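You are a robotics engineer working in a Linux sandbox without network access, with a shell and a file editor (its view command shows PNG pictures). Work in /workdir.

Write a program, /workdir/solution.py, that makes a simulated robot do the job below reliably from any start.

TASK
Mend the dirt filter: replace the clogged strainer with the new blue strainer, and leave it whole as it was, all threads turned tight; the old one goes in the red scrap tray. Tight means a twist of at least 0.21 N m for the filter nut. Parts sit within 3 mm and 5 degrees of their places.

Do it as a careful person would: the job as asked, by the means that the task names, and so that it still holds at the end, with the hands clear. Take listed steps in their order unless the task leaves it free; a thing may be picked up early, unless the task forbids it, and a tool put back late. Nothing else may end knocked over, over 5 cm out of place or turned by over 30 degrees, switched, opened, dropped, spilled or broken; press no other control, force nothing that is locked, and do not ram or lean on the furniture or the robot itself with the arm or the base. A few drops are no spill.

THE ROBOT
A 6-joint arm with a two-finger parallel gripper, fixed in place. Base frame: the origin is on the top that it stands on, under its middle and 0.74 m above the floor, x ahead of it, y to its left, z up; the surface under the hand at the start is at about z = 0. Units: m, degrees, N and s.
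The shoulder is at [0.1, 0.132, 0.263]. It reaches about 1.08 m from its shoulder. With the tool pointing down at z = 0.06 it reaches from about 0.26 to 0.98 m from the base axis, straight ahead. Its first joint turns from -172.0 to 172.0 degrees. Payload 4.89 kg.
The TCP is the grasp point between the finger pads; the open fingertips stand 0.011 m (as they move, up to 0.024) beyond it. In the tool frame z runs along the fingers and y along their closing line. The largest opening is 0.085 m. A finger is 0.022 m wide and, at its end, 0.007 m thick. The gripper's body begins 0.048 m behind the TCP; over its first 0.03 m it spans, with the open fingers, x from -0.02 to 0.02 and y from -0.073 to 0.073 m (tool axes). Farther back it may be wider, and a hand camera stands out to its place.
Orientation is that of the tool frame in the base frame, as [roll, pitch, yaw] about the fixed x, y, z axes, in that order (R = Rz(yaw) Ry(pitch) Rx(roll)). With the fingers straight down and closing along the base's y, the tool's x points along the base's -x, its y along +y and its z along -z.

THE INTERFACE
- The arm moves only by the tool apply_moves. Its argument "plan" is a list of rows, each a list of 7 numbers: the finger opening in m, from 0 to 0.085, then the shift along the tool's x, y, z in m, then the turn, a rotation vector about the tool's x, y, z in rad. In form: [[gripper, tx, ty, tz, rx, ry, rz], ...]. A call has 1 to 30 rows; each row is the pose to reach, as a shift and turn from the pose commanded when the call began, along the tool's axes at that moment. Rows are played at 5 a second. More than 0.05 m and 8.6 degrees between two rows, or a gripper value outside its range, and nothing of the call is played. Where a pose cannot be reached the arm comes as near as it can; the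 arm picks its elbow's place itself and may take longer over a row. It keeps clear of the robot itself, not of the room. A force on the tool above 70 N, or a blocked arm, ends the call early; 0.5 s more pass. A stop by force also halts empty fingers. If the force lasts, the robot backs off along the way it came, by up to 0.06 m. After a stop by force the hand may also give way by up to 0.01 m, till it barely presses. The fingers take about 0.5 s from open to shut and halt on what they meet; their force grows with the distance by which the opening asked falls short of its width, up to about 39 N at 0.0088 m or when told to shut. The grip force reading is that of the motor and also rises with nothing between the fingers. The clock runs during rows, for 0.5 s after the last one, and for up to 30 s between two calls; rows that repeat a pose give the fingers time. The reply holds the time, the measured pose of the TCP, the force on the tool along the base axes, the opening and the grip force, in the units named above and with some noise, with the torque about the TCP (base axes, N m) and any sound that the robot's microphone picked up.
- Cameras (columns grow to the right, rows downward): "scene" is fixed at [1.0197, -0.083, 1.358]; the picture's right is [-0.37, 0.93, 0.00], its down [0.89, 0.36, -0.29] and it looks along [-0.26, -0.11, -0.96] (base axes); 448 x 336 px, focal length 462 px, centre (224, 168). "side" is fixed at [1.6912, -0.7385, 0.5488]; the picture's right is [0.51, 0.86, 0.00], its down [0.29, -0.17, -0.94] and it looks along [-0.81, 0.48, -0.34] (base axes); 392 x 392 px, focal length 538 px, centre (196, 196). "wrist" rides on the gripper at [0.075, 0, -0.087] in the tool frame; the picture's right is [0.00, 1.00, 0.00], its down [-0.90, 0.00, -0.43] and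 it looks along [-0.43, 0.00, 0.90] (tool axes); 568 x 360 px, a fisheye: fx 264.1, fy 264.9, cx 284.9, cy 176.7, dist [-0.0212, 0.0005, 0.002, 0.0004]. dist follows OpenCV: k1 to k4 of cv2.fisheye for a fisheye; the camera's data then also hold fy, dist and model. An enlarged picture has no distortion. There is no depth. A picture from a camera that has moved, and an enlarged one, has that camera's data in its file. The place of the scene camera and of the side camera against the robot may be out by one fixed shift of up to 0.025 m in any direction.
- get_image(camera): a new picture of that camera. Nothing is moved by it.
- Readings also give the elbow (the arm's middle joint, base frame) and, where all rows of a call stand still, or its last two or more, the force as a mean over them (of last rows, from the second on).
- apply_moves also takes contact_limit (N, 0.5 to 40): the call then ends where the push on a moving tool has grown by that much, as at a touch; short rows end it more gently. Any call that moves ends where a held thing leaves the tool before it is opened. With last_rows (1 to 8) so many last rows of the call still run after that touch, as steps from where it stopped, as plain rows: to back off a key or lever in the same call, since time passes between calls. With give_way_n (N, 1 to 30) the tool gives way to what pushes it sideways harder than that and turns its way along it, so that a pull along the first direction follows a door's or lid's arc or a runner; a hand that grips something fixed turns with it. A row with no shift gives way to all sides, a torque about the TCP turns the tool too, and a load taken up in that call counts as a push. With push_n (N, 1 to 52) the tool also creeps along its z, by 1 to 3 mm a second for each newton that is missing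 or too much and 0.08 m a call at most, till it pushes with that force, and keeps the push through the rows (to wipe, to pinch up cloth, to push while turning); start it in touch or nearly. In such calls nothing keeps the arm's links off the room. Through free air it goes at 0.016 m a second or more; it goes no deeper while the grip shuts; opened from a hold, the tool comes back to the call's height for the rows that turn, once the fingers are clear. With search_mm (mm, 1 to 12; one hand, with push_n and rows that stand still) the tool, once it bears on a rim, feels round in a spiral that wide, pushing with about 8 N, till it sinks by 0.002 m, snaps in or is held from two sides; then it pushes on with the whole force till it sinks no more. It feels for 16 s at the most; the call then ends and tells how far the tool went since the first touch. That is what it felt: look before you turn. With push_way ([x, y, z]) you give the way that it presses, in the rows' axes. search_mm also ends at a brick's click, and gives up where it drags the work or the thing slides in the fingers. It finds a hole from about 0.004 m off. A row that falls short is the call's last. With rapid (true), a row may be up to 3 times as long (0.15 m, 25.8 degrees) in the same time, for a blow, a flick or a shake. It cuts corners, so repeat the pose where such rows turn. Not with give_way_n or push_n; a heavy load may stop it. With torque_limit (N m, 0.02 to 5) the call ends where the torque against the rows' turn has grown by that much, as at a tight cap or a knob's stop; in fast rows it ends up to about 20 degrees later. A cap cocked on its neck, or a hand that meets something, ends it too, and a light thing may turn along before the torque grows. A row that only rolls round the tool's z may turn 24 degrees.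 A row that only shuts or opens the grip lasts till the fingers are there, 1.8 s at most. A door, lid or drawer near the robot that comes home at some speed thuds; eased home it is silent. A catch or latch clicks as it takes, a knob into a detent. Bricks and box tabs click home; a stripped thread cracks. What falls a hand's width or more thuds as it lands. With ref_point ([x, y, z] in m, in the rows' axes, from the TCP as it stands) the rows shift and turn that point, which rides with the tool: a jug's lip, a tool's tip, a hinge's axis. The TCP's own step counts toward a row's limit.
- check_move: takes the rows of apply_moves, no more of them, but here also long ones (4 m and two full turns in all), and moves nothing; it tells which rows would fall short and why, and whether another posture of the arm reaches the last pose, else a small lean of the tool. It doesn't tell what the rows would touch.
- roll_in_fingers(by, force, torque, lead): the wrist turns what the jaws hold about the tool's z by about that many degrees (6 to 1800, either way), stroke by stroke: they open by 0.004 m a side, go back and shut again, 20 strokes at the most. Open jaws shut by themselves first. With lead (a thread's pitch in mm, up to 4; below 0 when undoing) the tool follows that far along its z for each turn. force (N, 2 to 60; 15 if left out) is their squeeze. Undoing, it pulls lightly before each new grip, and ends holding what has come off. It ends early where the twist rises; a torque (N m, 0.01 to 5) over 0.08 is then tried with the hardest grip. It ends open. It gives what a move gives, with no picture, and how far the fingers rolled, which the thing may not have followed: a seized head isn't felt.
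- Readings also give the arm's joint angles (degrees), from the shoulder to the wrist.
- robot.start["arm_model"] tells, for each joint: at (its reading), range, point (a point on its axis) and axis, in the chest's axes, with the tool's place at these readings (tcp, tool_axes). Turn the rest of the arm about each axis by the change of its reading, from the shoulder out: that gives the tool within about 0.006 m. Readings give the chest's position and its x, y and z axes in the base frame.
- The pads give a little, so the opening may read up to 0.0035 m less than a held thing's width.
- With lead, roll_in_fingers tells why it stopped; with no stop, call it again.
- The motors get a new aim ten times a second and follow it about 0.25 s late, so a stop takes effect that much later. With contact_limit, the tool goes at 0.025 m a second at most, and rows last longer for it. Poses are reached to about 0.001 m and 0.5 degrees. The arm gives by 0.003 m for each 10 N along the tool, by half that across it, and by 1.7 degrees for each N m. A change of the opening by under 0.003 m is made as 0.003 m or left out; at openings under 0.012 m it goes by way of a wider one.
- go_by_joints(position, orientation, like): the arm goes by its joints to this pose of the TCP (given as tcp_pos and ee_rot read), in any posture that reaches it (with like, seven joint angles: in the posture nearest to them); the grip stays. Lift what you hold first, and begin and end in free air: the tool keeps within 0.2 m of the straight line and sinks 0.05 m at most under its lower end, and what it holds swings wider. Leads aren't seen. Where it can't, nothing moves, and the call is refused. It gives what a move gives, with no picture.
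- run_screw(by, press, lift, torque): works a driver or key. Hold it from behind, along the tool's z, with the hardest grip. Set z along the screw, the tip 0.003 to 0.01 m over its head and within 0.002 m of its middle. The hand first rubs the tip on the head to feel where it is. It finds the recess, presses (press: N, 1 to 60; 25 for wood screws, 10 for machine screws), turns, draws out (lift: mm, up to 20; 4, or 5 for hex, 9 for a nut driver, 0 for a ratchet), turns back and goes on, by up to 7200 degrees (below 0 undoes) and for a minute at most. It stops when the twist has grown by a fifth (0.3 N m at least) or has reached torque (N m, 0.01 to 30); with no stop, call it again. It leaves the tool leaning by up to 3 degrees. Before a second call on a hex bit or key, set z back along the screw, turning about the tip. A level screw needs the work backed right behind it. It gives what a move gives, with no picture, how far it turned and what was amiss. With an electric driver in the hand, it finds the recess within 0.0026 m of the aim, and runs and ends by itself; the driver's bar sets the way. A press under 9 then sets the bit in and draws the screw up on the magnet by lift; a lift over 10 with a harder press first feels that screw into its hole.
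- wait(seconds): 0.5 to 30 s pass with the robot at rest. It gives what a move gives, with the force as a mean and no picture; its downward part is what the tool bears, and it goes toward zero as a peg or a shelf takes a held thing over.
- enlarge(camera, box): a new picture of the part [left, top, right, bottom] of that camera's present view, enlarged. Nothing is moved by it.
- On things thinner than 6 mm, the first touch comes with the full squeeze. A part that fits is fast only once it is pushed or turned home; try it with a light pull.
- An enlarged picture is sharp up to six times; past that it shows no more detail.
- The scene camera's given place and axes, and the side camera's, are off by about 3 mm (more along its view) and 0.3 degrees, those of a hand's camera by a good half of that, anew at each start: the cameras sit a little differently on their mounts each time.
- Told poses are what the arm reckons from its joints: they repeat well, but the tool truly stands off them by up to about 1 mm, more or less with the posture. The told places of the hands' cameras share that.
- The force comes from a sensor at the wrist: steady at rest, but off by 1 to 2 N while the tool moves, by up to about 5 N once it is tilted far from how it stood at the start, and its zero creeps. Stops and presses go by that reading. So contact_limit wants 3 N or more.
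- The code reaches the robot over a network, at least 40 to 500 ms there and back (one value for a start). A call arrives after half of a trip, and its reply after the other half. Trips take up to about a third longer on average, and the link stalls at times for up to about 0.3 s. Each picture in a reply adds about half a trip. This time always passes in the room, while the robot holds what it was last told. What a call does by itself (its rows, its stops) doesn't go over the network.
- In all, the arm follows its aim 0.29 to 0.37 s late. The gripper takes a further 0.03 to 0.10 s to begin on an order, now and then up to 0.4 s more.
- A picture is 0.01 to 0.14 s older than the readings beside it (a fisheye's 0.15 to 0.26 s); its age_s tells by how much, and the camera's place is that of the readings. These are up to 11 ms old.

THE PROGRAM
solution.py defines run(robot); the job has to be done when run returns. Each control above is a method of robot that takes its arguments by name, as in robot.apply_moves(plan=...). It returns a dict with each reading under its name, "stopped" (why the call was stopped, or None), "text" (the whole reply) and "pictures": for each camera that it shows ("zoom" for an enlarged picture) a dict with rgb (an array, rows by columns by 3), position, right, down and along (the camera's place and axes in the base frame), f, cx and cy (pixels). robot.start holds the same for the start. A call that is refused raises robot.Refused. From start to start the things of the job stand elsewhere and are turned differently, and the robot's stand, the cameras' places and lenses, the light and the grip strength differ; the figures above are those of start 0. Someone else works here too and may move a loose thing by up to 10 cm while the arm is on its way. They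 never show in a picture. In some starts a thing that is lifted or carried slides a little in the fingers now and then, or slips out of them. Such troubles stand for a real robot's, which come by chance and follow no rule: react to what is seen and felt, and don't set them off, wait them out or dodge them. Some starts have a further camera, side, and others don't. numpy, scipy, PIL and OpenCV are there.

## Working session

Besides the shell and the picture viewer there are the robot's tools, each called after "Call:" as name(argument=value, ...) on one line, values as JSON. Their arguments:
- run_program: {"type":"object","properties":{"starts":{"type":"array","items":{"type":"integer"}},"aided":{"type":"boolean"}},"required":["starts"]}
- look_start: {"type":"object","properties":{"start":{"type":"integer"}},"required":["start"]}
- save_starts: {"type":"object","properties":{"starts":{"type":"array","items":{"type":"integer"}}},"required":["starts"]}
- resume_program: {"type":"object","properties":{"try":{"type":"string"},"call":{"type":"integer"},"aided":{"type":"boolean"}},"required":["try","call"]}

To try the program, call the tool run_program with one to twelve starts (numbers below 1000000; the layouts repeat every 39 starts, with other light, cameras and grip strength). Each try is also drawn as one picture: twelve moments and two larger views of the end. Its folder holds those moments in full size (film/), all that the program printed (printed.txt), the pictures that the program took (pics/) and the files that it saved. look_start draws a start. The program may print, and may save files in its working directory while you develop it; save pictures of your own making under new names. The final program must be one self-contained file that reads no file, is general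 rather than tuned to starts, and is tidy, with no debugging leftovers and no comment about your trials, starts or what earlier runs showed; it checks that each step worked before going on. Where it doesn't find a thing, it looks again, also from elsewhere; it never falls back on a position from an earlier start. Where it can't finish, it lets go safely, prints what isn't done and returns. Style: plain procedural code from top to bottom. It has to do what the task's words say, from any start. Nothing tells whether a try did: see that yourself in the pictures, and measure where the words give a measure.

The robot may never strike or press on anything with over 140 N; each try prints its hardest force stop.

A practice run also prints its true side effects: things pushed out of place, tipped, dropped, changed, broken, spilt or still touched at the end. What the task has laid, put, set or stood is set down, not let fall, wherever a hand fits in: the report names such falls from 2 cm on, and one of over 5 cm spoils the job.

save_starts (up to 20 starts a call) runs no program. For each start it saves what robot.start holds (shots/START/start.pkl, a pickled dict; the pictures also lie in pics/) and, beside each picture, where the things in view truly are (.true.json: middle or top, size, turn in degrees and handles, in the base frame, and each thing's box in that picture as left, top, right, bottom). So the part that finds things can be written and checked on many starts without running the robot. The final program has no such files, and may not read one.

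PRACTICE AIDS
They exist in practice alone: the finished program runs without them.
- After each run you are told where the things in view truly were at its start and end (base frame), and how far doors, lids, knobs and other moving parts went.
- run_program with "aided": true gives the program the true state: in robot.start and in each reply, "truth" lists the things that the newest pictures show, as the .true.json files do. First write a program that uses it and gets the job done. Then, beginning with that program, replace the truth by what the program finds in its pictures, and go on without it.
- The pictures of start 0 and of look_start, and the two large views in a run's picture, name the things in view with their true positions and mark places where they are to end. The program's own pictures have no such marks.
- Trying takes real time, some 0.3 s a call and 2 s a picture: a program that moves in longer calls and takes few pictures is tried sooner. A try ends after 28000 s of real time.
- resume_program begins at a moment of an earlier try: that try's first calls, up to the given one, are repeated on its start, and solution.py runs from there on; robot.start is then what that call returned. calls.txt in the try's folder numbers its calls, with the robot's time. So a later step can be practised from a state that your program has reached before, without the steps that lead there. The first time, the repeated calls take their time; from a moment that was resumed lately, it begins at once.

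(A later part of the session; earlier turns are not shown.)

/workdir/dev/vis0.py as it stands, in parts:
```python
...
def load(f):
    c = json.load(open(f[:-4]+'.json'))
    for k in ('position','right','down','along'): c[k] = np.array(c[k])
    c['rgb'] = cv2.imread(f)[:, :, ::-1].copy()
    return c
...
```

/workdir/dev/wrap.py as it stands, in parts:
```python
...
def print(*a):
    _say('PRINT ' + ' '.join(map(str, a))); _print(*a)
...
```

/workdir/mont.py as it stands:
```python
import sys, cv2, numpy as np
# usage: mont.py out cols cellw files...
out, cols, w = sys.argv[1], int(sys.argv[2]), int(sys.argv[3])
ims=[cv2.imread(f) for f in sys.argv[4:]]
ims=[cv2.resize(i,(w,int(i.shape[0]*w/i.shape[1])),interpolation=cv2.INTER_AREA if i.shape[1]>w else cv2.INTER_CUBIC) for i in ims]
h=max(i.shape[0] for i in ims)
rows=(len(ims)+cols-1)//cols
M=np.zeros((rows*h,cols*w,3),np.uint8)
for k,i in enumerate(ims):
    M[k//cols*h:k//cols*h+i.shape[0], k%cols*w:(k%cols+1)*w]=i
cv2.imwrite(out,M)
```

```bash
cd /workdir && sed -n '408,$p' runs/010_start0/log.txt | cut -c1-180 | grep -v "^> \(carry\|check_grasp\|locate\)"
```

```text
> pick_up ['nut']
  #242 t=344.5 n=1 p=[0.639, -0.1048, 0.1895] r=[-179.8, 0.0, 170.6] j7=-14.0 F=[0.0, -0.3, -0.3] Tz=-0.03 g=0.0452 ff=0.1 
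  #243 t=346.1 n=4 p=[0.677, 0.0504, 0.1904] r=[179.8, 0.1, 170.6] j7=1.5 F=[0.1, 0.3, -0.7] Tz=-0.01 g=0.0551 ff=0.1 
  #244 t=347.6 n=3 p=[0.6765, 0.0489, 0.1052] r=[179.7, 0.1, 170.6] j7=1.3 F=[0.0, -0.3, -0.4] Tz=0.01 g=0.0551 ff=0.0 
  #245 enlarge {'camera': 'wrist', 'box': [238, 113, 331, 206]} 
    ring (array([0.6763, 0.0495, 0.015 ]), array([-0., -0.]), 1.0)
< locate [ 0.6763  0.0495 -0.001 ] 
  #246 t=349.1 n=2 p=[0.6755, 0.0493, 0.0445] r=[-179.5, -0.1, 170.5] j7=1.8 F=[0.5, 0.3, 0.2] Tz=0.0 g=0.0551 ff=0.1 
  #247 t=350.1 n=1 p=[0.6762, 0.0495, 0.0459] r=[179.7, 0.1, 170.5] j7=1.5 F=[-0.5, -0.1, 0.0] Tz=-0.01 g=0.0551 ff=0.0 
  #248 t=352.0 n=5 p=[0.6766, 0.0496, 0.0237] r=[180.0, -0.4, 170.5] j7=1.6 F=[-0.6, -0.6, -0.1] Tz=0.02 g=0.0551 ff=0.1 
  #249 t=353.2 n=1 p=[0.6766, 0.0495, 0.0235] r=[180.0, -0.4, 170.5] j7=1.6 F=[-0.57, -0.78, 0.04] Tz=0.0 g=0.0297 ff=18.3 
> start_nut ['nut']
> present_to_stud ['nut', -160.0]
  #250 t=355.2 n=6 p=[0.6764, 0.0499, 0.1702] r=[180.0, -0.4, 170.5] j7=1.6 F=[-0.1, -0.3, -0.5] Tz=-0.01 g=0.0297 ff=18.4 
  #251 t=357.2 n=6 p=[0.6383, -0.1055, 0.1693] r=[-179.8, -0.1, 170.5] j7=-13.9 F=[-0.5, 0.3, -1.0] Tz=-0.01 g=0.0297 ff=18.7 
  #252 t=359.5 n=7 p=[0.6384, -0.1053, 0.1699] r=[-179.8, -0.1, -43.8] j7=-159.7 F=[-0.4, 0.6, -0.3] Tz=-0.02 g=0.0297 ff=18.9 
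  #253 enlarge {'camera': 'wrist', 'box': [234, 176, 335, 277]} [('filter nut', [0.639, -0.106, 0.154], 0)]
    ring (array([ 0.6384, -0.105 ,  0.1609]), array([ 0.8, -0.7]), 0.96)
< check_grasp True {'top': array([-0.0002, -0.0002,  0.009 ]), 'axis': array([-0., -0., -1.])}
  #254 t=360.8 n=1 p=[0.6394, -0.106, 0.16] r=[179.8, 0.1, -43.3] j7=-160.1 F=[0.1, -0.6, -0.4] Tz=0.0 g=0.0297 ff=18.8 
  #255 t=361.9 n=1 p=[0.6395, -0.1058, 0.1596] r=[-179.8, -0.1, -43.8] j7=-159.7 F=[0.6, 0.0, -0.3] Tz=0.02 g=0.0297 ff=18.4 
  #256 t=363.0 n=1 p=[0.6391, -0.1048, 0.1599] r=[179.8, 0.1, -43.8] j7=-159.5 F=[0.4, 0.2, -1.2] Tz=-0.02 g=0.0297 ff=19.1 
  #257 t=364.0 n=1 p=[0.6395, -0.106, 0.1604] r=[-179.8, -0.1, -43.8] j7=-159.7 F=[-0.6, -0.1, -1.3] Tz=0.0 g=0.0297 ff=18.3 
< present_to_stud -0.7644542123735163 
  #258 t=365.6 n=4 p=[0.6396, -0.1053, 0.1543] r=[-179.8, -0.1, -43.8] j7=-159.7 F=[-0.6, 0.3, 0.6] Tz=-0.01 g=0.0297 ff=18.3 ["stopped in row 4: the force on the tool changed by a
  #259 t=369.6 n=16 p=[0.6396, -0.1051, 0.153] r=[-180.0, 0.2, -3.9] j7=160.5 F=[-1.19, 1.8, 3.97] Tz=0.02 g=0.029 ff=17.8 
  #260 t=371.0 n=3 p=[0.6395, -0.105, 0.1531] r=[179.8, 0.1, -3.6] j7=160.3 F=[1.5, -1.0, -7.7] Tz=-0.03 g=0.029 ff=18.4 
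  #261 t=372.4 n=2 p=[0.6396, -0.105, 0.1531] r=[179.8, 0.1, -3.6] j7=160.3 F=[-0.4, 0.2, 0.3] Tz=-0.02 g=0.0429 ff=0.0 
> tighten_nut []
  #262 t=376.1 n=14 p=[0.6398, -0.1051, 0.1528] r=[179.8, -0.2, -43.3] j7=-160.0 F=[-0.2, -0.3, 0.4] Tz=-0.01 g=0.0429 ff=0.0 
  #263 t=377.1 n=1 p=[0.6389, -0.1057, 0.1541] r=[179.8, -0.2, -43.4] j7=-160.0 F=[0.5, -0.2, 0.2] Tz=-0.01 g=0.0429 ff=0.1 
  #264 t=378.1 n=1 p=[0.6396, -0.1053, 0.1537] r=[180.0, 0.3, -43.4] j7=-160.1 F=[0.4, 0.3, 0.4] Tz=0.01 g=0.0429 ff=0.0 
  #265 t=382.6 n=17 p=[0.6394, -0.1052, 0.1528] r=[-179.8, -0.1, -3.8] j7=160.2 F=[-0.45, 0.51, 3.11] Tz=0.03 g=0.0297 ff=18.9 
  #266 t=384.0 n=2 p=[0.6392, -0.1051, 0.1524] r=[-179.8, 0.0, -3.6] j7=160.0 F=[-0.1, 0.8, -0.4] Tz=0.02 g=0.0429 ff=0.2 
  #267 t=387.6 n=14 p=[0.6393, -0.1052, 0.1521] r=[-179.7, 0.5, -43.5] j7=-160.1 F=[0.0, 0.1, 0.7] Tz=0.0 g=0.0429 ff=0.1 
  #268 t=392.5 n=17 p=[0.6388, -0.105, 0.1509] r=[-179.8, -0.1, -3.9] j7=160.3 F=[-0.45, 0.76, 2.95] Tz=0.05 g=0.0297 ff=18.9 
  #269 t=393.9 n=2 p=[0.6388, -0.105, 0.1509] r=[-179.8, -0.1, -3.4] j7=159.8 F=[-0.1, -0.1, 0.6] Tz=0.02 g=0.0429 ff=0.0 
  #270 t=397.5 n=14 p=[0.639, -0.1049, 0.151] r=[-179.9, 0.5, -43.8] j7=-159.7 F=[0.2, -0.3, 0.6] Tz=0.0 g=0.0429 ff=0.0 
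  #271 t=402.8 n=17 p=[0.639, -0.1051, 0.1501] r=[-179.8, -0.2, -3.6] j7=160.0 F=[-0.62, 0.61, 3.74] Tz=0.02 g=0.0297 ff=19.2 
  #272 t=404.2 n=2 p=[0.6391, -0.1052, 0.15] r=[-179.4, 0.0, -3.6] j7=159.8 F=[-0.3, 0.3, 1.3] Tz=-0.01 g=0.0429 ff=0.2 
  #273 t=407.9 n=14 p=[0.6392, -0.1049, 0.1499] r=[-179.9, 0.1, -43.6] j7=-159.9 F=[-0.1, -0.4, 0.2] Tz=-0.01 g=0.0429 ff=0.0 
  #274 t=409.0 n=1 p=[0.6396, -0.106, 0.1508] r=[-179.9, 0.1, -43.5] j7=-160.0 F=[-0.1, 0.3, 0.0] Tz=-0.02 g=0.0429 ff=0.1 
  #275 t=410.0 n=1 p=[0.6393, -0.1051, 0.1509] r=[-179.9, 0.1, -43.5] j7=-159.9 F=[0.0, 0.5, 0.2] Tz=-0.02 g=0.0429 ff=0.0 
  #276 t=415.6 n=17 p=[0.6394, -0.1053, 0.1502] r=[-179.9, 0.1, -3.9] j7=160.5 F=[-0.54, 0.15, 2.88] Tz=0.01 g=0.0297 ff=19.0 
  #277 t=417.1 n=2 p=[0.6393, -0.1053, 0.1499] r=[-179.9, 0.1, -3.4] j7=160.0 F=[-0.6, -0.2, -0.1] Tz=0.02 g=0.0429 ff=0.1 
  #278 t=420.7 n=14 p=[0.6395, -0.1052, 0.1497] r=[179.9, 0.2, -43.6] j7=-159.8 F=[0.8, 0.2, 0.1] Tz=0.0 g=0.0429 ff=0.0 
  #279 t=427.7 n=29 p=[0.6392, -0.105, 0.1487] r=[179.9, -0.1, 36.0] j7=120.6 F=[-0.35, -0.76, 3.14] Tz=0.02 g=0.0297 ff=18.6 
  #280 t=429.1 n=2 p=[0.6392, -0.105, 0.1487] r=[179.9, -0.1, 36.5] j7=120.1 F=[0.1, -0.6, 0.7] Tz=-0.02 g=0.0429 ff=0.1 
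  #281 t=432.4 n=12 p=[0.6394, -0.105, 0.1484] r=[-179.9, 0.3, -43.5] j7=-160.0 F=[-0.4, 0.4, 0.2] Tz=0.01 g=0.0429 ff=0.1 
  #282 t=439.2 n=29 p=[0.6388, -0.1054, 0.1478] r=[-179.9, 0.1, 36.4] j7=120.2 F=[0.75, -3.27, 2.7] Tz=0.02 g=0.0297 ff=18.4 
  #283 t=440.6 n=2 p=[0.6388, -0.1054, 0.1477] r=[-179.9, 0.1, 36.4] j7=120.2 F=[0.0, -0.2, 0.3] Tz=-0.01 g=0.0429 ff=0.1 
  #284 t=443.9 n=12 p=[0.6391, -0.1052, 0.1475] r=[-179.8, 0.2, -43.3] j7=-160.3 F=[0.2, 0.0, 0.5] Tz=0.01 g=0.0429 ff=0.1 
  #285 t=444.9 n=1 p=[0.6393, -0.105, 0.1487] r=[180.0, -0.3, -43.3] j7=-160.1 F=[-0.1, 0.1, 0.2] Tz=0.02 g=0.0429 ff=0.1 
  #286 t=447.2 n=29 p=[0.6393, -0.105, 0.1485] r=[180.0, -0.3, -91.9] j7=-111.4 F=[0.7, 0.6, 0.1] Tz=-0.22 g=0.0297 ff=19.1 ['stopped in row 8: the torque grew by the amount asked;
  #287 t=448.6 n=2 p=[0.6393, -0.105, 0.1485] r=[180.0, -0.3, -89.9] j7=-113.4 F=[-0.15, -0.02, 0.14] Tz=-0.01 g=0.0429 ff=0.1 
> turn_tight [np.float64(0.14810058566616194)]
> twist []
  #288 t=449.8 n=0 p=[0.6393, -0.105, 0.1485] r=[180.0, -0.3, -89.9] j7=-113.4 F=[-0.23, 0.11, 0.08] Tz=0.0 g=0.0429 ff=0.0 
  #289 t=451.0 n=0 p=[0.6393, -0.105, 0.1485] r=[180.0, -0.3, -89.9] j7=-113.4 F=[-0.2, 0.1, 0.06] Tz=-0.01 g=0.0429 ff=0.0 
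< twist -0.006666666666666667 
  #290 t=452.2 n=1 p=[0.6393, -0.105, 0.1486] r=[180.0, -0.3, -90.0] j7=-113.4 F=[-0.29, 0.12, 0.59] Tz=-0.04 g=0.0297 ff=39.2 
  #291 t=453.4 n=1 p=[0.6393, -0.1049, 0.1486] r=[-180.0, -0.3, -95.3] j7=-108.0 F=[0.5, 0.3, 0.8] Tz=0.35 g=0.0297 ff=38.6 
> twist []
  #292 t=454.5 n=0 p=[0.6393, -0.1049, 0.1485] r=[-180.0, -0.3, -95.8] j7=-107.5 F=[1.16, 0.18, 0.93] Tz=0.22 g=0.0297 ff=38.6 
  #293 t=455.7 n=0 p=[0.6393, -0.1049, 0.1485] r=[-180.0, -0.3, -95.9] j7=-107.4 F=[1.17, 0.28, 0.98] Tz=0.06 g=0.0297 ff=39.1 
< twist 0.20999999999999996 
  #294 t=456.7 n=1 p=[0.6393, -0.1049, 0.1484] r=[180.0, -0.3, -98.2] j7=-105.1 F=[0.6, -1.6, 0.5] Tz=0.39 g=0.0297 ff=38.7 
> twist []
  #295 t=457.9 n=0 p=[0.6393, -0.1049, 0.1483] r=[180.0, -0.3, -98.6] j7=-104.7 F=[-0.3, -0.66, 1.0] Tz=0.2 g=0.0297 ff=39.2 
  #296 t=459.0 n=0 p=[0.6393, -0.1049, 0.1483] r=[180.0, -0.3, -98.7] j7=-104.6 F=[-0.28, -0.56, 0.98] Tz=0.17 g=0.0297 ff=38.5 
< twist 0.25333333333333335 
  #297 t=460.0 n=1 p=[0.6393, -0.1049, 0.1482] r=[180.0, -0.3, -101.2] j7=-102.1 F=[-2.0, 0.0, 0.7] Tz=0.44 g=0.0297 ff=38.5 
> twist []
  #298 t=461.2 n=0 p=[0.6393, -0.1049, 0.1482] r=[-180.0, -0.3, -101.6] j7=-101.7 F=[-0.75, -0.04, 0.49] Tz=0.28 g=0.0297 ff=38.6 
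  #299 t=462.4 n=0 p=[0.6391, -0.105, 0.1481] r=[180.0, -0.3, -101.7] j7=-101.6 F=[-0.64, 0.01, 0.41] Tz=0.19 g=0.0297 ff=38.6 
< twist 0.3033333333333333 
  #300 t=464.3 n=1 p=[0.6392, -0.105, 0.1482] r=[-180.0, -0.3, -104.5] j7=-98.8 F=[-1.2, -0.1, 0.4] Tz=0.29 g=0.0297 ff=38.8 
  #301 t=465.3 n=1 p=[0.6392, -0.105, 0.1483] r=[180.0, -0.3, -107.1] j7=-96.2 F=[-1.5, -0.4, 0.1] Tz=0.62 g=0.0297 ff=37.9 
> twist []
  #302 t=466.5 n=0 p=[0.6392, -0.105, 0.1483] r=[-180.0, -0.3, -107.5] j7=-95.8 F=[-0.88, -0.56, -0.08] Tz=0.41 g=0.0297 ff=38.5 
  #303 t=467.6 n=0 p=[0.6391, -0.105, 0.1484] r=[180.0, -0.3, -107.7] j7=-95.6 F=[-0.87, -0.5, -0.07] Tz=0.34 g=0.0297 ff=38.9 
< twist 0.4566666666666667 
  #304 t=470.0 n=2 p=[0.6391, -0.105, 0.1484] r=[-180.0, -0.3, -108.2] j7=-95.1 F=[-0.56, 0.3, -0.23] Tz=0.01 g=0.0436 ff=0.0 
< turn_tight True 
  #305 t=471.1 n=1 p=[0.639, -0.1048, 0.1749] r=[-179.7, 0.0, -108.2] j7=-95.2 F=[-0.2, 0.3, 0.1] Tz=-0.02 g=0.0436 ff=0.0 
> is_seated ['nut']
  #306 t=472.8 n=1 p=[0.6396, -0.1059, 0.1754] r=[179.6, 0.1, -108.2] j7=-95.3 F=[0.3, 0.7, -0.2] Tz=0.0 g=0.0515 ff=0.0 
  #307 enlarge {'camera': 'wrist', 'box': [234, 145, 338, 249]} [('blue strainer', [0.639, -0.106, 0.069], 0), ('ring magnet', [0.639, -0.106, 0.098], 0), ('seal collar', [0.639, -
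    ring (array([ 0.6395, -0.1051,  0.1388]), array([-0.,  0.]), 0.99)
< is_seated True 
  #308 t=474.9 n=5 p=[0.6389, -0.1052, 0.3002] r=[-180.0, 0.0, -108.2] j7=-95.3 F=[-1.2, -0.4, 0.0] Tz=-0.01 g=0.0515 ff=0.0 
PRINT Done: the blue strainer is in, the nut is tight and the clogged strainer is in the scrap tray.
```

```bash
cd /workdir && sed -n 178,186p runs/010_start0/calls.txt | cut -c1-300; python3 - <<'EOF'
import pickle
R=pickle.load(open('runs/010_start0/replies.pkl','rb'))
print(R[183][1]['text']); print(R[286][1]['text'])
EOF
grep -n -B12 -A30 "slipped" runs/010_start1/log.txt | sed -n 1,60p | cut -c1-220
```

```text
178 260.4 s enlarge
179 261.6 s apply_moves
180 262.6 s apply_moves
181 263.7 s apply_moves
182 264.7 s apply_moves
183 266.6 s apply_moves
184 269.0 s apply_moves
185 270.7 s apply_moves
186 271.9 s apply_moves
time: 266.6
tcp_pos: [0.639, -0.1048, 0.1437]
ee_rot: [-179.9, -0.1, 170.6]
contact_force: [-0.3, 0.0, -0.8]
torque: [-0.02, -0.11, -0.03]
finger_gap: 0.036
finger_force: 26.8
joint angles: [-23.4, 25.2, 0.0, 106.5, 131.7, 90.1, -14.0]
elbow: [0.2289, -0.0661, 0.647]
joints allow a turn about the tool's z of: [190.0, -160.0]
chest position: [0.0001, 0.0001, 0.2632]
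chest axes: [[1.0, 0.0, 0.0], [0.0, 1.0, 0.0], [0.0, 0.0, 1.0]]
stopped in row 6: the force on the tool changed by as much as was asked; the commanded pose now lies on the row's line, as far along as the tool got
time: 447.2
tcp_pos: [0.6393, -0.105, 0.1485]
ee_rot: [180.0, -0.3, -91.9]
contact_force: [0.7, 0.6, 0.1]
torque: [-0.04, 0.06, -0.22]
finger_gap: 0.0297
finger_force: 19.1
joint angles: [-23.3, 24.8, 0.0, 106.5, 131.4, 90.3, -111.4]
elbow: [0.226, -0.064, 0.6492]
joints allow a turn about the tool's z of: [280.0, -60.0]
chest position: [0.0001, 0.0001, 0.2632]
chest axes: [[1.0, 0.0, 0.0], [0.0, 1.0, 0.0], [0.0, 0.0, 1.0]]
stopped in row 8: the torque grew by the amount asked; the commanded pose is now the measured one
192-> locate ['clogged strainer']
193-  #119 t=211.8 n=8 p=[0.6084, -0.0884, 0.3609] r=[-179.7, 0.4, 171.5] j7=-14.6 F=[-0.2, -0.1, -0.4] Tz=0.01 g=0.0588 ff=0.1 
194-  #120 t=213.9 n=5 p=[0.6069, -0.0881, 0.175] r=[179.8, -0.2, 171.5] j7=-14.7 F=[-0.5, 0.0, -0.5] Tz=0.01 g=0.0588 ff=0.0 
195-  #121 enlarge {'camera': 'wrist', 'box': [237, 119, 329, 211]} 
196-    ring (array([ 0.6087, -0.0892,  0.0909]), array([-0.,  0.]), 0.94)
197-< locate [ 0.6087 -0.0892  0.0449] 
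198-  #122 t=215.9 n=2 p=[0.6087, -0.0892, 0.1212] r=[179.8, -0.2, 171.5] j7=-14.7 F=[-1.0, -0.1, -0.9] Tz=0.01 g=0.0588 ff=0.1 
199-  #123 t=218.2 n=6 p=[0.6088, -0.0893, 0.0929] r=[-179.7, -0.1, 171.5] j7=-14.5 F=[-0.2, 0.2, -0.4] Tz=0.02 g=0.0588 ff=0.1 
200-  #124 t=220.0 n=1 p=[0.6086, -0.0892, 0.0929] r=[-179.8, 0.4, 171.5] j7=-14.6 F=[-0.88, -0.35, -0.15] Tz=0.02 g=0.0357 ff=20.6 
201-> put_in_scrap ['clogged strainer']
202-> carry [array([ 0.8927, -0.278 ,  0.2   ])]
203-  #125 t=221.8 n=4 p=[0.6093, -0.0895, 0.1921] r=[-179.7, 0.2, 171.5] j7=-14.5 F=[-0.4, -0.3, -0.6] Tz=0.0 g=0.0303 ff=0.0 ['stopped in row 4: the held thing left the tool; the commanded pose is now the measured one'
204:! carry: Mishap the clogged strainer slipped out of the fingers
205:! put_in_scrap: Mishap the clogged strainer slipped out of the fingers
206:PRINT the clogged strainer slipped out of the fingers; trying again
207-> back_off []
208-  #126 t=223.0 n=1 p=[0.609, -0.0892, 0.21] r=[-179.7, 0.1, 171.5] j7=-14.5 F=[-0.3, 0.2, -1.3] Tz=-0.01 g=0.0303 ff=0.0 
209-> pick_up ['clogged strainer']
210-> locate ['clogged strainer']
211-  #127 t=224.2 n=1 p=[0.6093, -0.0893, 0.1759] r=[179.8, 0.0, 171.5] j7=-14.8 F=[-0.9, -0.9, -1.0] Tz=0.02 g=0.0597 ff=0.1 
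212-  #128 enlarge {'camera': 'wrist', 'box': [238, 115, 330, 207]} 
213-    ring (array([ 0.6082, -0.0897,  0.091 ]), array([0., 0.]), 0.97)
214-< locate [ 0.6082 -0.0897  0.045 ] 
215-  #129 t=226.3 n=2 p=[0.6083, -0.0897, 0.1202] r=[179.8, 0.0, 171.5] j7=-14.8 F=[-0.1, -0.3, -0.3] Tz=0.02 g=0.0597 ff=0.1 
216-  #130 t=228.5 n=6 p=[0.6081, -0.0902, 0.0927] r=[-179.7, 0.0, 171.5] j7=-14.7 F=[-0.7, 0.2, -0.3] Tz=0.0 g=0.0597 ff=0.1 
217-  #131 t=229.9 n=1 p=[0.6083, -0.0899, 0.0932] r=[-179.7, 0.1, 171.5] j7=-14.7 F=[-0.69, 0.24, -0.22] Tz=-0.01 g=0.0348 ff=19.6 
218-> put_in_scrap ['clogged strainer']
219-> carry [array([ 0.8927, -0.278 ,  0.2   ])]
220-  #132 t=231.8 n=4 p=[0.6081, -0.09, 0.1922] r=[-179.7, 0.1, 171.5] j7=-14.6 F=[-0.7, -0.3, -1.2] Tz=-0.01 g=0.0348 ff=19.3 
221-  #133 t=235.3 n=12 p=[0.8936, -0.2776, 0.1899] r=[179.8, -0.3, 171.5] j7=-18.8 F=[-0.3, -0.3, -1.7] Tz=-0.01 g=0.0348 ff=20.4 
222-  #134 get_image {'camera': 'wrist'} [('clogged strainer', [0.893, -0.277, 0.166], 1)]
223-> set_down [array([ 0.8911, -0.2763,  0.004 ])]
224-> check_grasp []
225-  #135 enlarge {'camera': 'wrist', 'box': [212, 159, 359, 306]} 
226-    ring (array([ 0.894 , -0.2777,  0.188 ]), array([ 0.9, -0.5]), 0.91)
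227-< check_grasp True {'top': array([-0.0004, -0.0001,  0.0019]), 'axis': array([-0., -0., -1.])}
228-  #136 t=238.5 n=5 p=[0.8907, -0.2764, 0.0618] r=[-179.8, 0.2, 171.5] j7=-18.7 F=[-0.4, -0.7, -1.2] Tz=0.01 g=0.0348 ff=20.0 
229-  #137 t=240.5 n=5 p=[0.891, -0.2767, 0.0511] r=[-179.8, 0.3, 171.5] j7=-18.7 F=[-0.4, -0.6, -0.3] Tz=0.0 g=0.0348 ff=19.4 ["stopped in row 5: the force on the tool changed by as much as was asked; the commanded pose
230-  #138 t=241.9 n=1 p=[0.8909, -0.2768, 0.051] r=[179.7, 0.2, 171.5] j7=-18.9 F=[-0.39, -0.55, -0.83] Tz=0.01 g=0.0513 ff=0.1 
231-> locate ['clogged strainer']
232-  #139 t=243.3 n=2 p=[0.8918, -0.2763, 0.105] r=[-179.8, -0.1, 171.6] j7=-18.7 F=[-0.2, 0.1, -0.7] Tz=-0.01 g=0.0591 ff=0.0 
233-  #140 enlarge {'camera': 'wrist', 'box': [225, 120, 344, 239]} [('clogged strainer', [0.89, -0.276, 0.027], 0)]
234-    ring (array([ 0.891 , -0.2767,  0.0489]), array([ 0., -0.]), 0.99)
235-< locate [ 0.891  -0.2767  0.0029] 
236-> pick_up ['blue strainer']
```

```bash
cd /workdir && grep -n -A22 "^> calibrate" runs/010_start2/log.txt | cut -c1-150 | grep -v "enlarge" | head -44;  grep -n -A48 "^> pick_up \['blue" runs/010_start3/log.txt | head -60 | cut -c1-200; grep -h "^< calibrate" runs/010*/log.txt
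```

```text
14:> calibrate []
15-  #8 t=6.2 n=2 p=[0.5733, -0.0141, 0.2995] r=[-179.7, 0.5, 178.6] j7=-15.3 F=[0.4, 0.1, 0.0] Tz=-0.01 g=0.0704 ff=0.2 
16-  #9 t=7.1 n=1 p=[0.5724, -0.0135, 0.2704] r=[179.9, -0.3, 178.6] j7=-15.3 F=[-0.2, -0.3, 0.1] Tz=0.01 g=0.0704 ff=0.1 
18-    ring (array([ 0.5726, -0.0138,  0.1365]), array([-0., -0.]), 0.97)
19-  #11 t=8.6 n=3 p=[0.5727, -0.0134, 0.1745] r=[180.0, -0.1, 178.6] j7=-15.3 F=[0.1, -0.1, 0.2] Tz=-0.01 g=0.0704 ff=0.0 
21-    ring (array([ 0.5723, -0.0138,  0.1352]), array([-0.,  0.]), 0.99)
22-  #13 t=10.4 n=5 p=[0.5727, -0.0134, 0.175] r=[-180.0, 0.0, -86.5] j7=-110.1 F=[0.1, -0.3, 0.6] Tz=0.01 g=0.0704 ff=0.1 
24-    ring (array([ 0.5706, -0.0135,  0.1372]), array([-0., -0.]), 0.96)
25-  #15 t=13.0 n=8 p=[0.5726, -0.0134, 0.1749] r=[179.9, -0.1, 93.3] j7=70.0 F=[0.2, 0.0, 0.2] Tz=-0.01 g=0.0704 ff=0.0 
27-    ring (array([ 0.5722, -0.0161,  0.1365]), array([0., 0.]), 0.97)
28-  #17 t=14.6 n=4 p=[0.5726, -0.0135, 0.1747] r=[180.0, 0.0, 3.3] j7=160.0 F=[0.1, -0.3, 0.4] Tz=-0.01 g=0.0704 ff=0.0 
30-    ring (array([ 0.5701, -0.0151,  0.1367]), array([0., 0.]), 0.99)
31-! calibrate: Mishap the views of the nut do not agree
32-PRINT the views of the nut do not agree; trying again
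33-> back_off []
34-  #19 t=15.9 n=2 p=[0.5723, -0.0137, 0.21] r=[180.0, 0.0, 3.4] j7=159.9 F=[0.1, -0.3, -0.5] Tz=0.0 g=0.0704 ff=0.1 
35:> calibrate []
36-  #20 t=18.2 n=8 p=[0.5724, -0.0136, 0.2099] r=[179.9, 0.0, 178.4] j7=-15.2 F=[0.0, -0.4, 0.1] Tz=0.0 g=0.0704 ff=0.2 
37-  #21 t=19.4 n=2 p=[0.573, -0.0138, 0.2699] r=[179.9, 0.1, 178.9] j7=-15.6 F=[0.1, -0.1, -0.1] Tz=-0.02 g=0.0704 ff=0.1 
39-    ring (array([ 0.5729, -0.0137,  0.1387]), array([-0.,  0.]), 0.99)
40-  #23 t=20.8 n=3 p=[0.5724, -0.014, 0.1757] r=[179.9, 0.0, 178.4] j7=-15.2 F=[0.3, 0.0, 0.5] Tz=0.01 g=0.0704 ff=0.0 
42-    ring (array([ 0.5727, -0.0138,  0.1358]), array([-0.,  0.]), 0.99)
43-  #25 t=22.7 n=5 p=[0.5728, -0.0144, 0.1752] r=[179.8, 0.1, -86.8] j7=-110.0 F=[0.3, -0.4, 0.3] Tz=0.0 g=0.0704 ff=0.1 
45-    ring (array([ 0.5706, -0.0135,  0.1371]), array([ 0., -0.]), 0.97)
46-  #27 t=25.1 n=8 p=[0.5728, -0.0147, 0.1752] r=[-179.8, -0.1, 93.2] j7=70.0 F=[-0.1, -0.1, 0.4] Tz=0.0 g=0.0704 ff=0.1 
48-    ring (array([ 0.5723, -0.0159,  0.1366]), array([0., 0.]), 0.99)
49-  #29 t=26.8 n=4 p=[0.5729, -0.0147, 0.1752] r=[179.9, 0.3, 3.3] j7=160.0 F=[0.1, -0.4, 0.3] Tz=0.01 g=0.0704 ff=0.1 
51-    ring (array([ 0.5703, -0.0153,  0.1368]), array([0., 0.]), 0.99)
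52-< calibrate None (array([-0.6489,  0.9311, -2.6574,  7.8881, -0.6489, -0.1425]), array([ 0.5714, -0.0145,  0.1229]))
53-> undo_nut []
54-  #31 t=28.6 n=1 p=[0.5719, -0.0141, 0.175] r=[-180.0, -0.4, 3.4] j7=159.8 F=[0.2, -0.5, 0.4] Tz=0.01 g=0.0452 ff=0.1 
55-  #32 t=30.6 n=6 p=[0.5713, -0.0147, 0.1484] r=[-179.7, 0.0, 3.4] j7=159.7 F=[-0.1, 0.0, 0.7] Tz=0.02 g=0.0452 ff=0.0 
56-  #33 t=34.9 n=17 p=[0.5709, -0.0144, 0.1495] r=[-179.9, 0.0, -36.8] j7=-160.1 F=[2.99, 1.96, -2.61] Tz=-0.02 g=0.0299 ff=36.3 
57-  #34 t=36.2 n=2 p=[0.5709, -0.0144, 0.1495] r=[-179.9, 0.0, -37.3] j7=-159.6 F=[0.0, -0.5, 0.1] Tz=0.0 g=0.0428 ff=0.1 
222:> pick_up ['blue strainer']
223-> locate ['blue strainer']
224-> hint ['blue strainer']
225-  #137 get_image {'camera': 'scene'} 
226-< hint [ 0.2918 -0.0106  0.045 ] 
227-> hunt ['blue strainer']
228-  #138 t=224.7 n=7 p=[0.7096, -0.4606, 0.3605] r=[179.9, -0.1, 157.2] j7=-22.2 F=[0.0, 0.2, -0.4] Tz=0.01 g=0.0852 ff=0.2 
229-  #139 t=228.9 n=16 p=[0.2928, -0.0106, 0.3582] r=[-179.5, 0.2, 177.6] j7=-34.9 F=[0.1, 0.4, 0.4] Tz=0.02 g=0.0852 ff=0.1 
230-  #140 get_image {'camera': 'wrist'} 
231-  #141 t=230.6 n=1 p=[0.2928, -0.0104, 0.3601] r=[179.7, -0.2, 178.1] j7=-35.9 F=[0.2, -0.2, 0.7] Tz=0.02 g=0.0852 ff=0.1 
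232-  #142 t=231.9 n=2 p=[0.2744, -0.0477, 0.3604] r=[179.8, 0.4, 177.6] j7=-48.4 F=[0.7, 0.5, 0.1] Tz=0.02 g=0.0852 ff=0.0 
233-  #143 get_image {'camera': 'wrist'} 
234-  #144 t=233.8 n=1 p=[0.2754, -0.0481, 0.3593] r=[-179.9, -0.4, 177.6] j7=-47.1 F=[0.2, 0.5, 0.4] Tz=0.03 g=0.0852 ff=0.1 
235-  #145 t=236.0 n=6 p=[0.5112, -0.0175, 0.3596] r=[-179.9, -0.3, 178.1] j7=-17.4 F=[-0.2, 0.4, 0.1] Tz=0.02 g=0.0852 ff=0.1 
236-  #146 get_image {'camera': 'wrist'} 
237-  #147 t=237.7 n=1 p=[0.5118, -0.0185, 0.3604] r=[-179.8, 0.3, 178.0] j7=-17.5 F=[0.1, 0.2, 0.5] Tz=0.01 g=0.0852 ff=0.1 
238-  #148 t=240.7 n=10 p=[0.1883, 0.1832, 0.361] r=[-179.9, 0.2, -135.8] j7=-26.0 F=[0.2, 0.3, 0.6] Tz=0.03 g=0.0852 ff=0.1 
239-  #149 get_image {'camera': 'wrist'} 
240-  #150 t=242.4 n=1 p=[0.1886, 0.1835, 0.36] r=[179.9, 0.2, -135.9] j7=-26.1 F=[0.4, 0.1, 0.7] Tz=0.03 g=0.0852 ff=0.0 
241-  #151 t=244.1 n=12 p=[0.1847, 0.0669, 0.3597] r=[179.6, 0.0, -164.1] j7=-60.0 F=[-0.1, 0.2, 0.5] Tz=0.02 g=0.0852 ff=0.0 ["out of reach, approached as far as the arm can: row 4 (row 4: the arm wo
242-  #152 get_image {'camera': 'wrist'} 
243-  #153 t=246.1 n=2 p=[0.2541, 0.103, 0.3606] r=[-179.7, -0.5, -164.3] j7=-24.6 F=[0.1, 0.5, 0.5] Tz=0.02 g=0.0852 ff=0.0 
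244-  #154 t=248.0 n=5 p=[0.4088, 0.1762, 0.3598] r=[-179.9, 0.0, -156.7] j7=-16.4 F=[0.6, -0.4, 0.1] Tz=0.03 g=0.0852 ff=0.0 
245-  #155 get_image {'camera': 'wrist'} 
246-  #156 t=249.7 n=1 p=[0.4087, 0.1765, 0.3608] r=[-179.8, 0.4, -156.8] j7=-16.4 F=[0.0, 0.3, 0.5] Tz=0.02 g=0.0852 ff=0.0 
247-  #157 t=252.7 n=10 p=[0.3948, -0.206, 0.359] r=[179.9, -0.3, 152.6] j7=-24.1 F=[-0.1, 0.2, -0.1] Tz=0.02 g=0.0852 ff=0.0 
248-  #158 get_image {'camera': 'wrist'} 
249-  #159 enlarge {'camera': 'wrist', 'box': [335, 0, 395, 60]} 
250-    ring (array([ 0.2991, -0.0158,  0.046 ]), array([0., 0.]), 0.68)
251-< hunt [ 0.2991 -0.0158  0.    ] 
252-  #160 t=256.0 n=6 p=[0.299, -0.0148, 0.3581] r=[180.0, 0.0, 157.2] j7=-14.8 F=[0.0, 0.1, 0.7] Tz=0.02 g=0.0592 ff=0.1 
253-  #161 t=258.3 n=7 p=[0.3001, -0.0158, 0.1386] r=[179.9, -0.1, 157.2] j7=-14.9 F=[0.0, -0.2, 1.2] Tz=0.04 g=0.0592 ff=0.0 ["out of reach, approached as far as the arm can: row 7 (row 7: the arm wo
254-  #162 enlarge {'camera': 'wrist', 'box': [238, 112, 330, 204]} 
255-    ring (array([ 0.3002, -0.0162,  0.0484]), array([0., 0.]), 1.0)
256-< locate [ 0.3002 -0.0162  0.0024] 
257-  #163 t=259.9 n=2 p=[0.3001, -0.0157, 0.1385] r=[179.9, -0.1, 157.2] j7=-14.9 F=[0.0, -0.1, 1.1] Tz=0.04 g=0.0592 ff=0.1 ["out of reach, approached as far as the arm can: row 1 (row 1: the arm wo
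258-  #164 t=261.1 n=2 p=[0.3001, -0.0157, 0.1385] r=[179.9, -0.1, 157.2] j7=-14.9 F=[-0.2, 0.0, 1.1] Tz=0.04 g=0.0592 ff=0.1 ["out of reach, approached as far as the arm can: row 1 (row 1: the arm wo
259-  #165 t=262.3 n=2 p=[0.3001, -0.0157, 0.1385] r=[179.9, -0.1, 157.2] j7=-14.9 F=[-0.3, -0.1, 1.2] Tz=0.05 g=0.0592 ff=0.0 ["out of reach, approached as far as the arm can: row 1 (row 1: the arm w
260-  #166 t=263.5 n=2 p=[0.3001, -0.0157, 0.1385] r=[179.9, -0.1, 157.2] j7=-14.9 F=[-0.2, 0.1, 1.5] Tz=0.04 g=0.0592 ff=0.0 ["out of reach, approached as far as the arm can: row 1 (row 1: the arm wo
261-! pick_up: Mishap the hand does not get to its place
262-PRINT the hand does not get to its place; trying again
263-> back_off []
264-  #167 t=265.0 n=3 p=[0.2995, -0.0154, 0.2101] r=[-180.0, 0.2, 157.2] j7=-15.0 F=[0.3, 0.5, 0.2] Tz=0.02 g=0.0592 ff=0.0 
265:> pick_up ['blue strainer']
266-> locate ['blue strainer']
267-  #168 t=266.6 n=3 p=[0.3001, -0.0164, 0.1373] r=[-180.0, 0.2, 157.2] j7=-15.0 F=[0.2, 0.3, 0.3] Tz=0.03 g=0.0592 ff=0.0 ["out of reach, approached as far as the arm can: row 3 (row 3: the arm wou
268-  #169 enlarge {'camera': 'wrist', 'box': [238, 114, 332, 208]} 
269-    ring (array([ 0.3002, -0.0165,  0.0486]), array([0., 0.]), 1.0)
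270-< locate [ 0.3002 -0.0165  0.0026] 
271-  #170 t=268.2 n=2 p=[0.3001, -0.0163, 0.1372] r=[-180.0, 0.2, 157.2] j7=-15.0 F=[0.1, 0.0, 0.2] Tz=0.03 g=0.0592 ff=0.1 ["out of reach, approached as far as the arm can: row 1 (row 1: the arm wou
272-  #171 t=269.4 n=18 p=[0.3001, -0.0163, 0.1372] r=[-180.0, 0.2, 157.2] j7=-15.0 F=[0.1, -0.1, 0.4] Tz=0.03 g=0.0592 ff=0.0 ["out of reach, approached as far as the arm can: row 1 (row 1: the arm w
273-  #172 t=271.0 n=1 p=[0.3001, -0.0163, 0.1372] r=[-180.0, 0.2, 157.2] j7=-15.0 F=[0.11, 0.1, 0.32] Tz=0.04 g=0.03 ff=0.0 
274-  #173 t=272.4 n=1 p=[0.3001, -0.0163, 0.1372] r=[-180.0, 0.2, 157.2] j7=-15.0 F=[0.09, 0.14, 0.35] Tz=0.03 g=0.0552 ff=0.0 
275-! pick_up: Mishap the fingers did not close on the blue strainer
276-PRINT the fingers did not close on the blue strainer; trying again
277-> back_off []
278-  #174 t=273.9 n=3 p=[0.2999, -0.016, 0.2098] r=[180.0, 0.0, 157.2] j7=-14.8 F=[0.0, 0.2, 0.2] Tz=0.02 g=0.0552 ff=0.2 
279:> pick_up ['blue strainer']
280-> locate ['blue strainer']
281-  #175 t=275.5 n=3 p=[0.3004, -0.0164, 0.1354] r=[180.0, -0.1, 157.2] j7=-14.9 F=[0.0, 0.4, 0.5] Tz=0.03 g=0.0592 ff=0.1 ["out of reach, approached as far as the arm can: row 3 (row 3: the arm wou
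< calibrate None (array([ 0.468 , -0.8419, -0.7464,  1.7925,  1.5192,  0.5351]), array([ 0.6392, -0.1053,  0.123 ]))
< calibrate None (array([ 0.9331, -2.124 ,  2.8787,  1.4149, -1.256 , -0.8053]), array([ 0.6078, -0.0889,  0.1231]))
< calibrate None (array([-0.6489,  0.9311, -2.6574,  7.8881, -0.6489, -0.1425]), array([ 0.5714, -0.0145,  0.1229]))
< calibrate None (array([-0.2281, -1.0351,  2.6955, -3.506 ,  0.5373,  0.3575]), array([ 0.4503, -0.1897,  0.1231]))
```

```bash
cd /workdir && python3 - <<'EOF'
import pickle
R=pickle.load(open('runs/010_start3/replies.pkl','rb'))
print(R[161][1]['text']); print(R[151][1]['text']); print(R[161][1]['stopped'])
EOF
ls runs/010_start3/pics | tail -32 | tr '\n' ' '; ls runs/010_start3/film
```

```text
time: 258.3
tcp_pos: [0.3001, -0.0158, 0.1386]
ee_rot: [179.9, -0.1, 157.2]
contact_force: [0.0, -0.2, 1.2]
torque: [0.02, 0.0, 0.04]
finger_gap: 0.0592
finger_force: 0.0
joint angles: [-37.7, -26.9, 0.0, 158.7, 131.6, 89.9, -14.9]
elbow: [-0.0881, 0.1231, 0.642]
out of reach, approached as far as the arm can: row 7 (row 7: the arm would meet the robot's body; short by 0.033 m and 0.0 degrees)
joints allow a turn about the tool's z of: [190.0, -160.0]
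chest position: [0.0003, -0.0, 0.2631]
chest axes: [[1.0, 0.0, 0.0], [0.0, 1.0, 0.0], [0.0, 0.0, 1.0]]
time: 244.1
tcp_pos: [0.1847, 0.0669, 0.3597]
ee_rot: [179.6, 0.0, -164.1]
contact_force: [-0.1, 0.2, 0.5]
torque: [-0.03, 0.0, 0.02]
finger_gap: 0.0852
finger_force: 0.0
joint angles: [-44.1, -69.5, 0.0, 130.4, 60.5, 89.8, -60.0]
elbow: [-0.221, 0.2821, 0.4119]
out of reach, approached as far as the arm can: row 4 (row 4: the arm would meet the robot's body; short by 0.009 m and 2.0 degrees)
joints allow a turn about the tool's z of: [120.0, 0.0]
chest position: [0.0004, -0.0, 0.2631]
chest axes: [[1.0, -0.0002, 0.0], [0.0002, 1.0, 0.0], [0.0, 0.0, 1.0]]
None
169_wrist.json 169_wrist.png 172_wrist.json 172_wrist.png 176_wrist.json 176_wrist.png 179_wrist.json 179_wrist.png 182_wrist.json 182_wrist.png 185_wrist.json 185_wrist.png 189_wrist.json 189_wrist.png 190_zoom.json 190_zoom.png 193_zoom.json 193_zoom.png 201_zoom.json 201_zoom.png 208_zoom.json 208_zoom.png 216_zoom.json 216_zoom.png 223_zoom.json 223_zoom.png 231_zoom.json 231_zoom.png 238_zoom.json 238_zoom.png 246_zoom.json 246_zoom.png 00_0s.png
01_17s.png
02_44s.png
03_61s.png
04_89s.png
05_109s.png
06_137s.png
07_161s.png
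08_192s.png
09_222s.png
10_278s.png
11_325s.png
```

View /workdir/runs/010_start3/film.png

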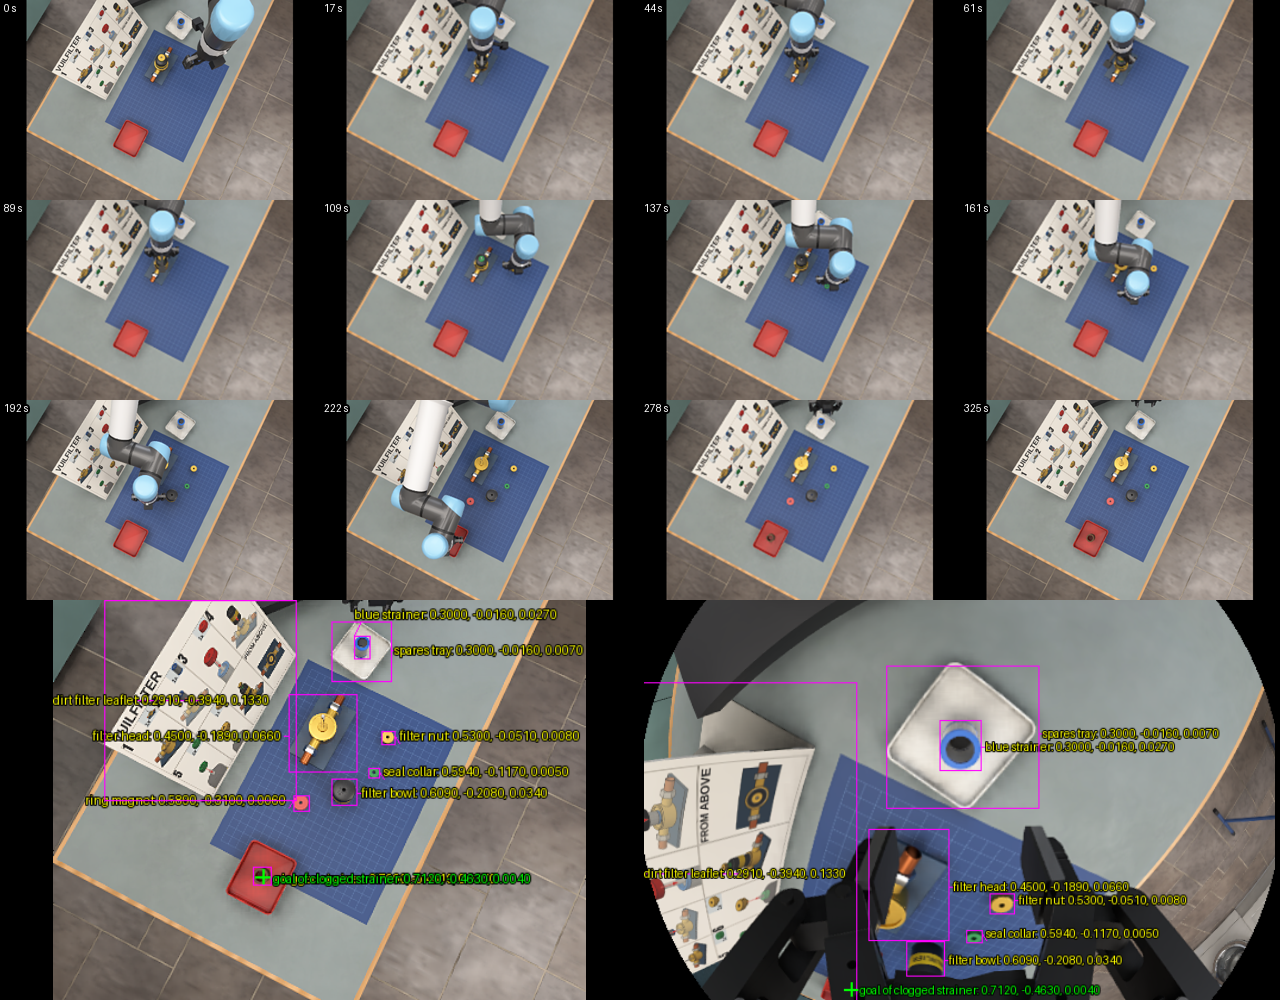

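```bash
cd /workdir && grep -A8 "^< present_to_stud" runs/010_start2/log.txt | grep -v "^>\|enlarge\|ring" | cut -c1-150; ls runs/008_start0/pics | grep zoom.png | head -14 | tr '\n' ' '; python3 mont.py /tmp/m.png 4 480 $(ls runs/008_start0/pics/*zoom.png | sed -n '3p;6p;7p;12p') $(ls runs/010_start3/pics/*wrist.png | tail -7 | head -1) $(ls runs/010_start1/pics/*wrist.png | tail -7 | head -1) $(ls runs/010_start1/pics/*wrist.png | tail -21 | head -1) $(ls runs/010_start0/pics/*wrist.png | tail -5 | head -1)
```

```text
< present_to_stud 3.122394031817856 
  #175 t=242.0 n=4 p=[0.5711, -0.0147, 0.0918] r=[179.8, 0.1, 178.9] j7=-15.9 F=[-0.4, -0.3, 0.9] Tz=-0.01 g=0.0355 ff=22.8 ["stopped in row 4: the fo
  #176 t=243.1 n=1 p=[0.5711, -0.0148, 0.0918] r=[179.8, 0.1, 178.9] j7=-15.9 F=[-0.22, -0.2, 0.32] Tz=-0.01 g=0.0508 ff=0.0 
  #177 t=244.4 n=3 p=[0.5727, -0.0144, 0.175] r=[-179.9, -0.4, 178.9] j7=-15.6 F=[0.0, 0.0, -0.2] Tz=-0.03 g=0.0547 ff=0.1 
< is_seated True 
--
< present_to_stud 3.113667385557884 
  #191 t=261.8 n=13 p=[0.5712, -0.0142, 0.1176] r=[179.9, 0.1, 178.4] j7=-15.3 F=[0.0, 0.3, 1.2] Tz=0.0 g=0.0332 ff=19.1 ["stopped in row 13: the forc
  #192 t=262.9 n=1 p=[0.5712, -0.0141, 0.1175] r=[179.9, 0.1, 178.4] j7=-15.3 F=[0.0, -0.03, 0.42] Tz=0.0 g=0.0508 ff=0.1 
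  #193 t=264.1 n=2 p=[0.5711, -0.0142, 0.1743] r=[179.9, 0.1, 178.4] j7=-15.3 F=[-0.4, -0.2, -0.4] Tz=-0.02 g=0.0547 ff=0.1 
< is_seated True 
--
< present_to_stud 3.118903373313867 
  #213 t=289.9 n=8 p=[0.5708, -0.0144, 0.1058] r=[-179.9, 0.0, 178.7] j7=-15.5 F=[0.3, 0.5, 1.3] Tz=0.01 g=0.0544 ff=23.2 ["stopped in row 8: the forc
  #214 t=291.1 n=1 p=[0.5708, -0.0145, 0.1058] r=[-179.9, 0.0, 178.7] j7=-15.5 F=[0.04, 0.19, 0.4] Tz=0.0 g=0.0707 ff=0.0 
  #215 t=292.2 n=2 p=[0.5705, -0.0145, 0.1749] r=[-179.9, 0.1, 178.7] j7=-15.5 F=[0.1, -0.4, -0.4] Tz=-0.03 g=0.0748 ff=0.0 
< is_seated True 
--
< present_to_stud 3.118903373313867 
  #234 t=313.2 n=7 p=[0.571, -0.0151, 0.1442] r=[179.9, 0.0, 178.7] j7=-15.6 F=[0.2, 0.1, 1.2] Tz=0.0 g=0.0231 ff=19.0 ["stopped in row 7: the force o
  #235 t=314.4 n=3 p=[0.571, -0.0151, 0.1442] r=[179.9, 0.0, 178.7] j7=-15.6 F=[0.5, 0.0, 0.9] Tz=0.0 g=0.0231 ff=18.9 ["stopped in row 3: the force o
  #236 t=315.6 n=3 p=[0.5708, -0.0151, 0.1433] r=[179.9, 0.0, 178.7] j7=-15.6 F=[0.3, 0.2, 0.4] Tz=0.0 g=0.0231 ff=18.5 ["stopped in row 3: the force 
  #237 t=316.8 n=1 p=[0.5709, -0.0151, 0.1437] r=[-179.6, -0.3, 178.7] j7=-15.4 F=[-0.05, 0.03, 0.46] Tz=0.0 g=0.0417 ff=0.0 
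  #238 t=318.4 n=1 p=[0.5712, -0.014, 0.1755] r=[179.9, 0.0, 178.7] j7=-15.5 F=[-0.2, -0.5, -0.1] Tz=-0.03 g=0.0456 ff=0.0 
--
< present_to_stud -0.6457718232379019 
  #256 t=338.9 n=4 p=[0.5707, -0.0138, 0.1544] r=[-180.0, 0.2, -37.0] j7=-159.8 F=[-0.3, -0.3, 1.1] Tz=0.01 g=0.0296 ff=19.5 ["stopped in row 4: the f
  #257 t=342.9 n=16 p=[0.5705, -0.0144, 0.1532] r=[-179.9, 0.1, 3.4] j7=159.8 F=[-4.79, -1.53, 3.7] Tz=0.02 g=0.0296 ff=19.0 
  #258 t=344.2 n=3 p=[0.5705, -0.0144, 0.1532] r=[-179.9, 0.2, 3.2] j7=159.9 F=[-2.4, -2.7, -6.2] Tz=0.02 g=0.0296 ff=19.4 
  #259 t=345.5 n=2 p=[0.5716, -0.014, 0.1532] r=[-179.9, 0.2, 3.2] j7=160.0 F=[-0.3, -0.3, 0.2] Tz=-0.01 g=0.0428 ff=0.1 
  #260 t=349.1 n=14 p=[0.5718, -0.014, 0.1537] r=[-179.9, 0.3, -36.6] j7=-160.2 F=[0.0, 0.2, 0.2] Tz=-0.01 g=0.0428 ff=0.1 
  #261 t=350.0 n=1 p=[0.5713, -0.0151, 0.1525] r=[-179.8, -0.2, -36.5] j7=-160.4 F=[0.0, -0.2, 0.2] Tz=-0.01 g=0.0428 ff=0.1 
  #262 t=350.9 n=1 p=[0.5719, -0.0141, 0.1536] r=[179.6, -0.2, -36.6] j7=-160.0 F=[-0.2, -0.3, -0.3] Tz=-0.01 g=0.0428 ff=0.0 
107_zoom.png 114_zoom.png 118_zoom.png 122_zoom.png 129_zoom.png 134_zoom.png 136_zoom.png 140_zoom.png 145_zoom.png 149_zoom.png 152_zoom.png 155_zoom.png 158_zoom.png 163_zoom.png 
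```

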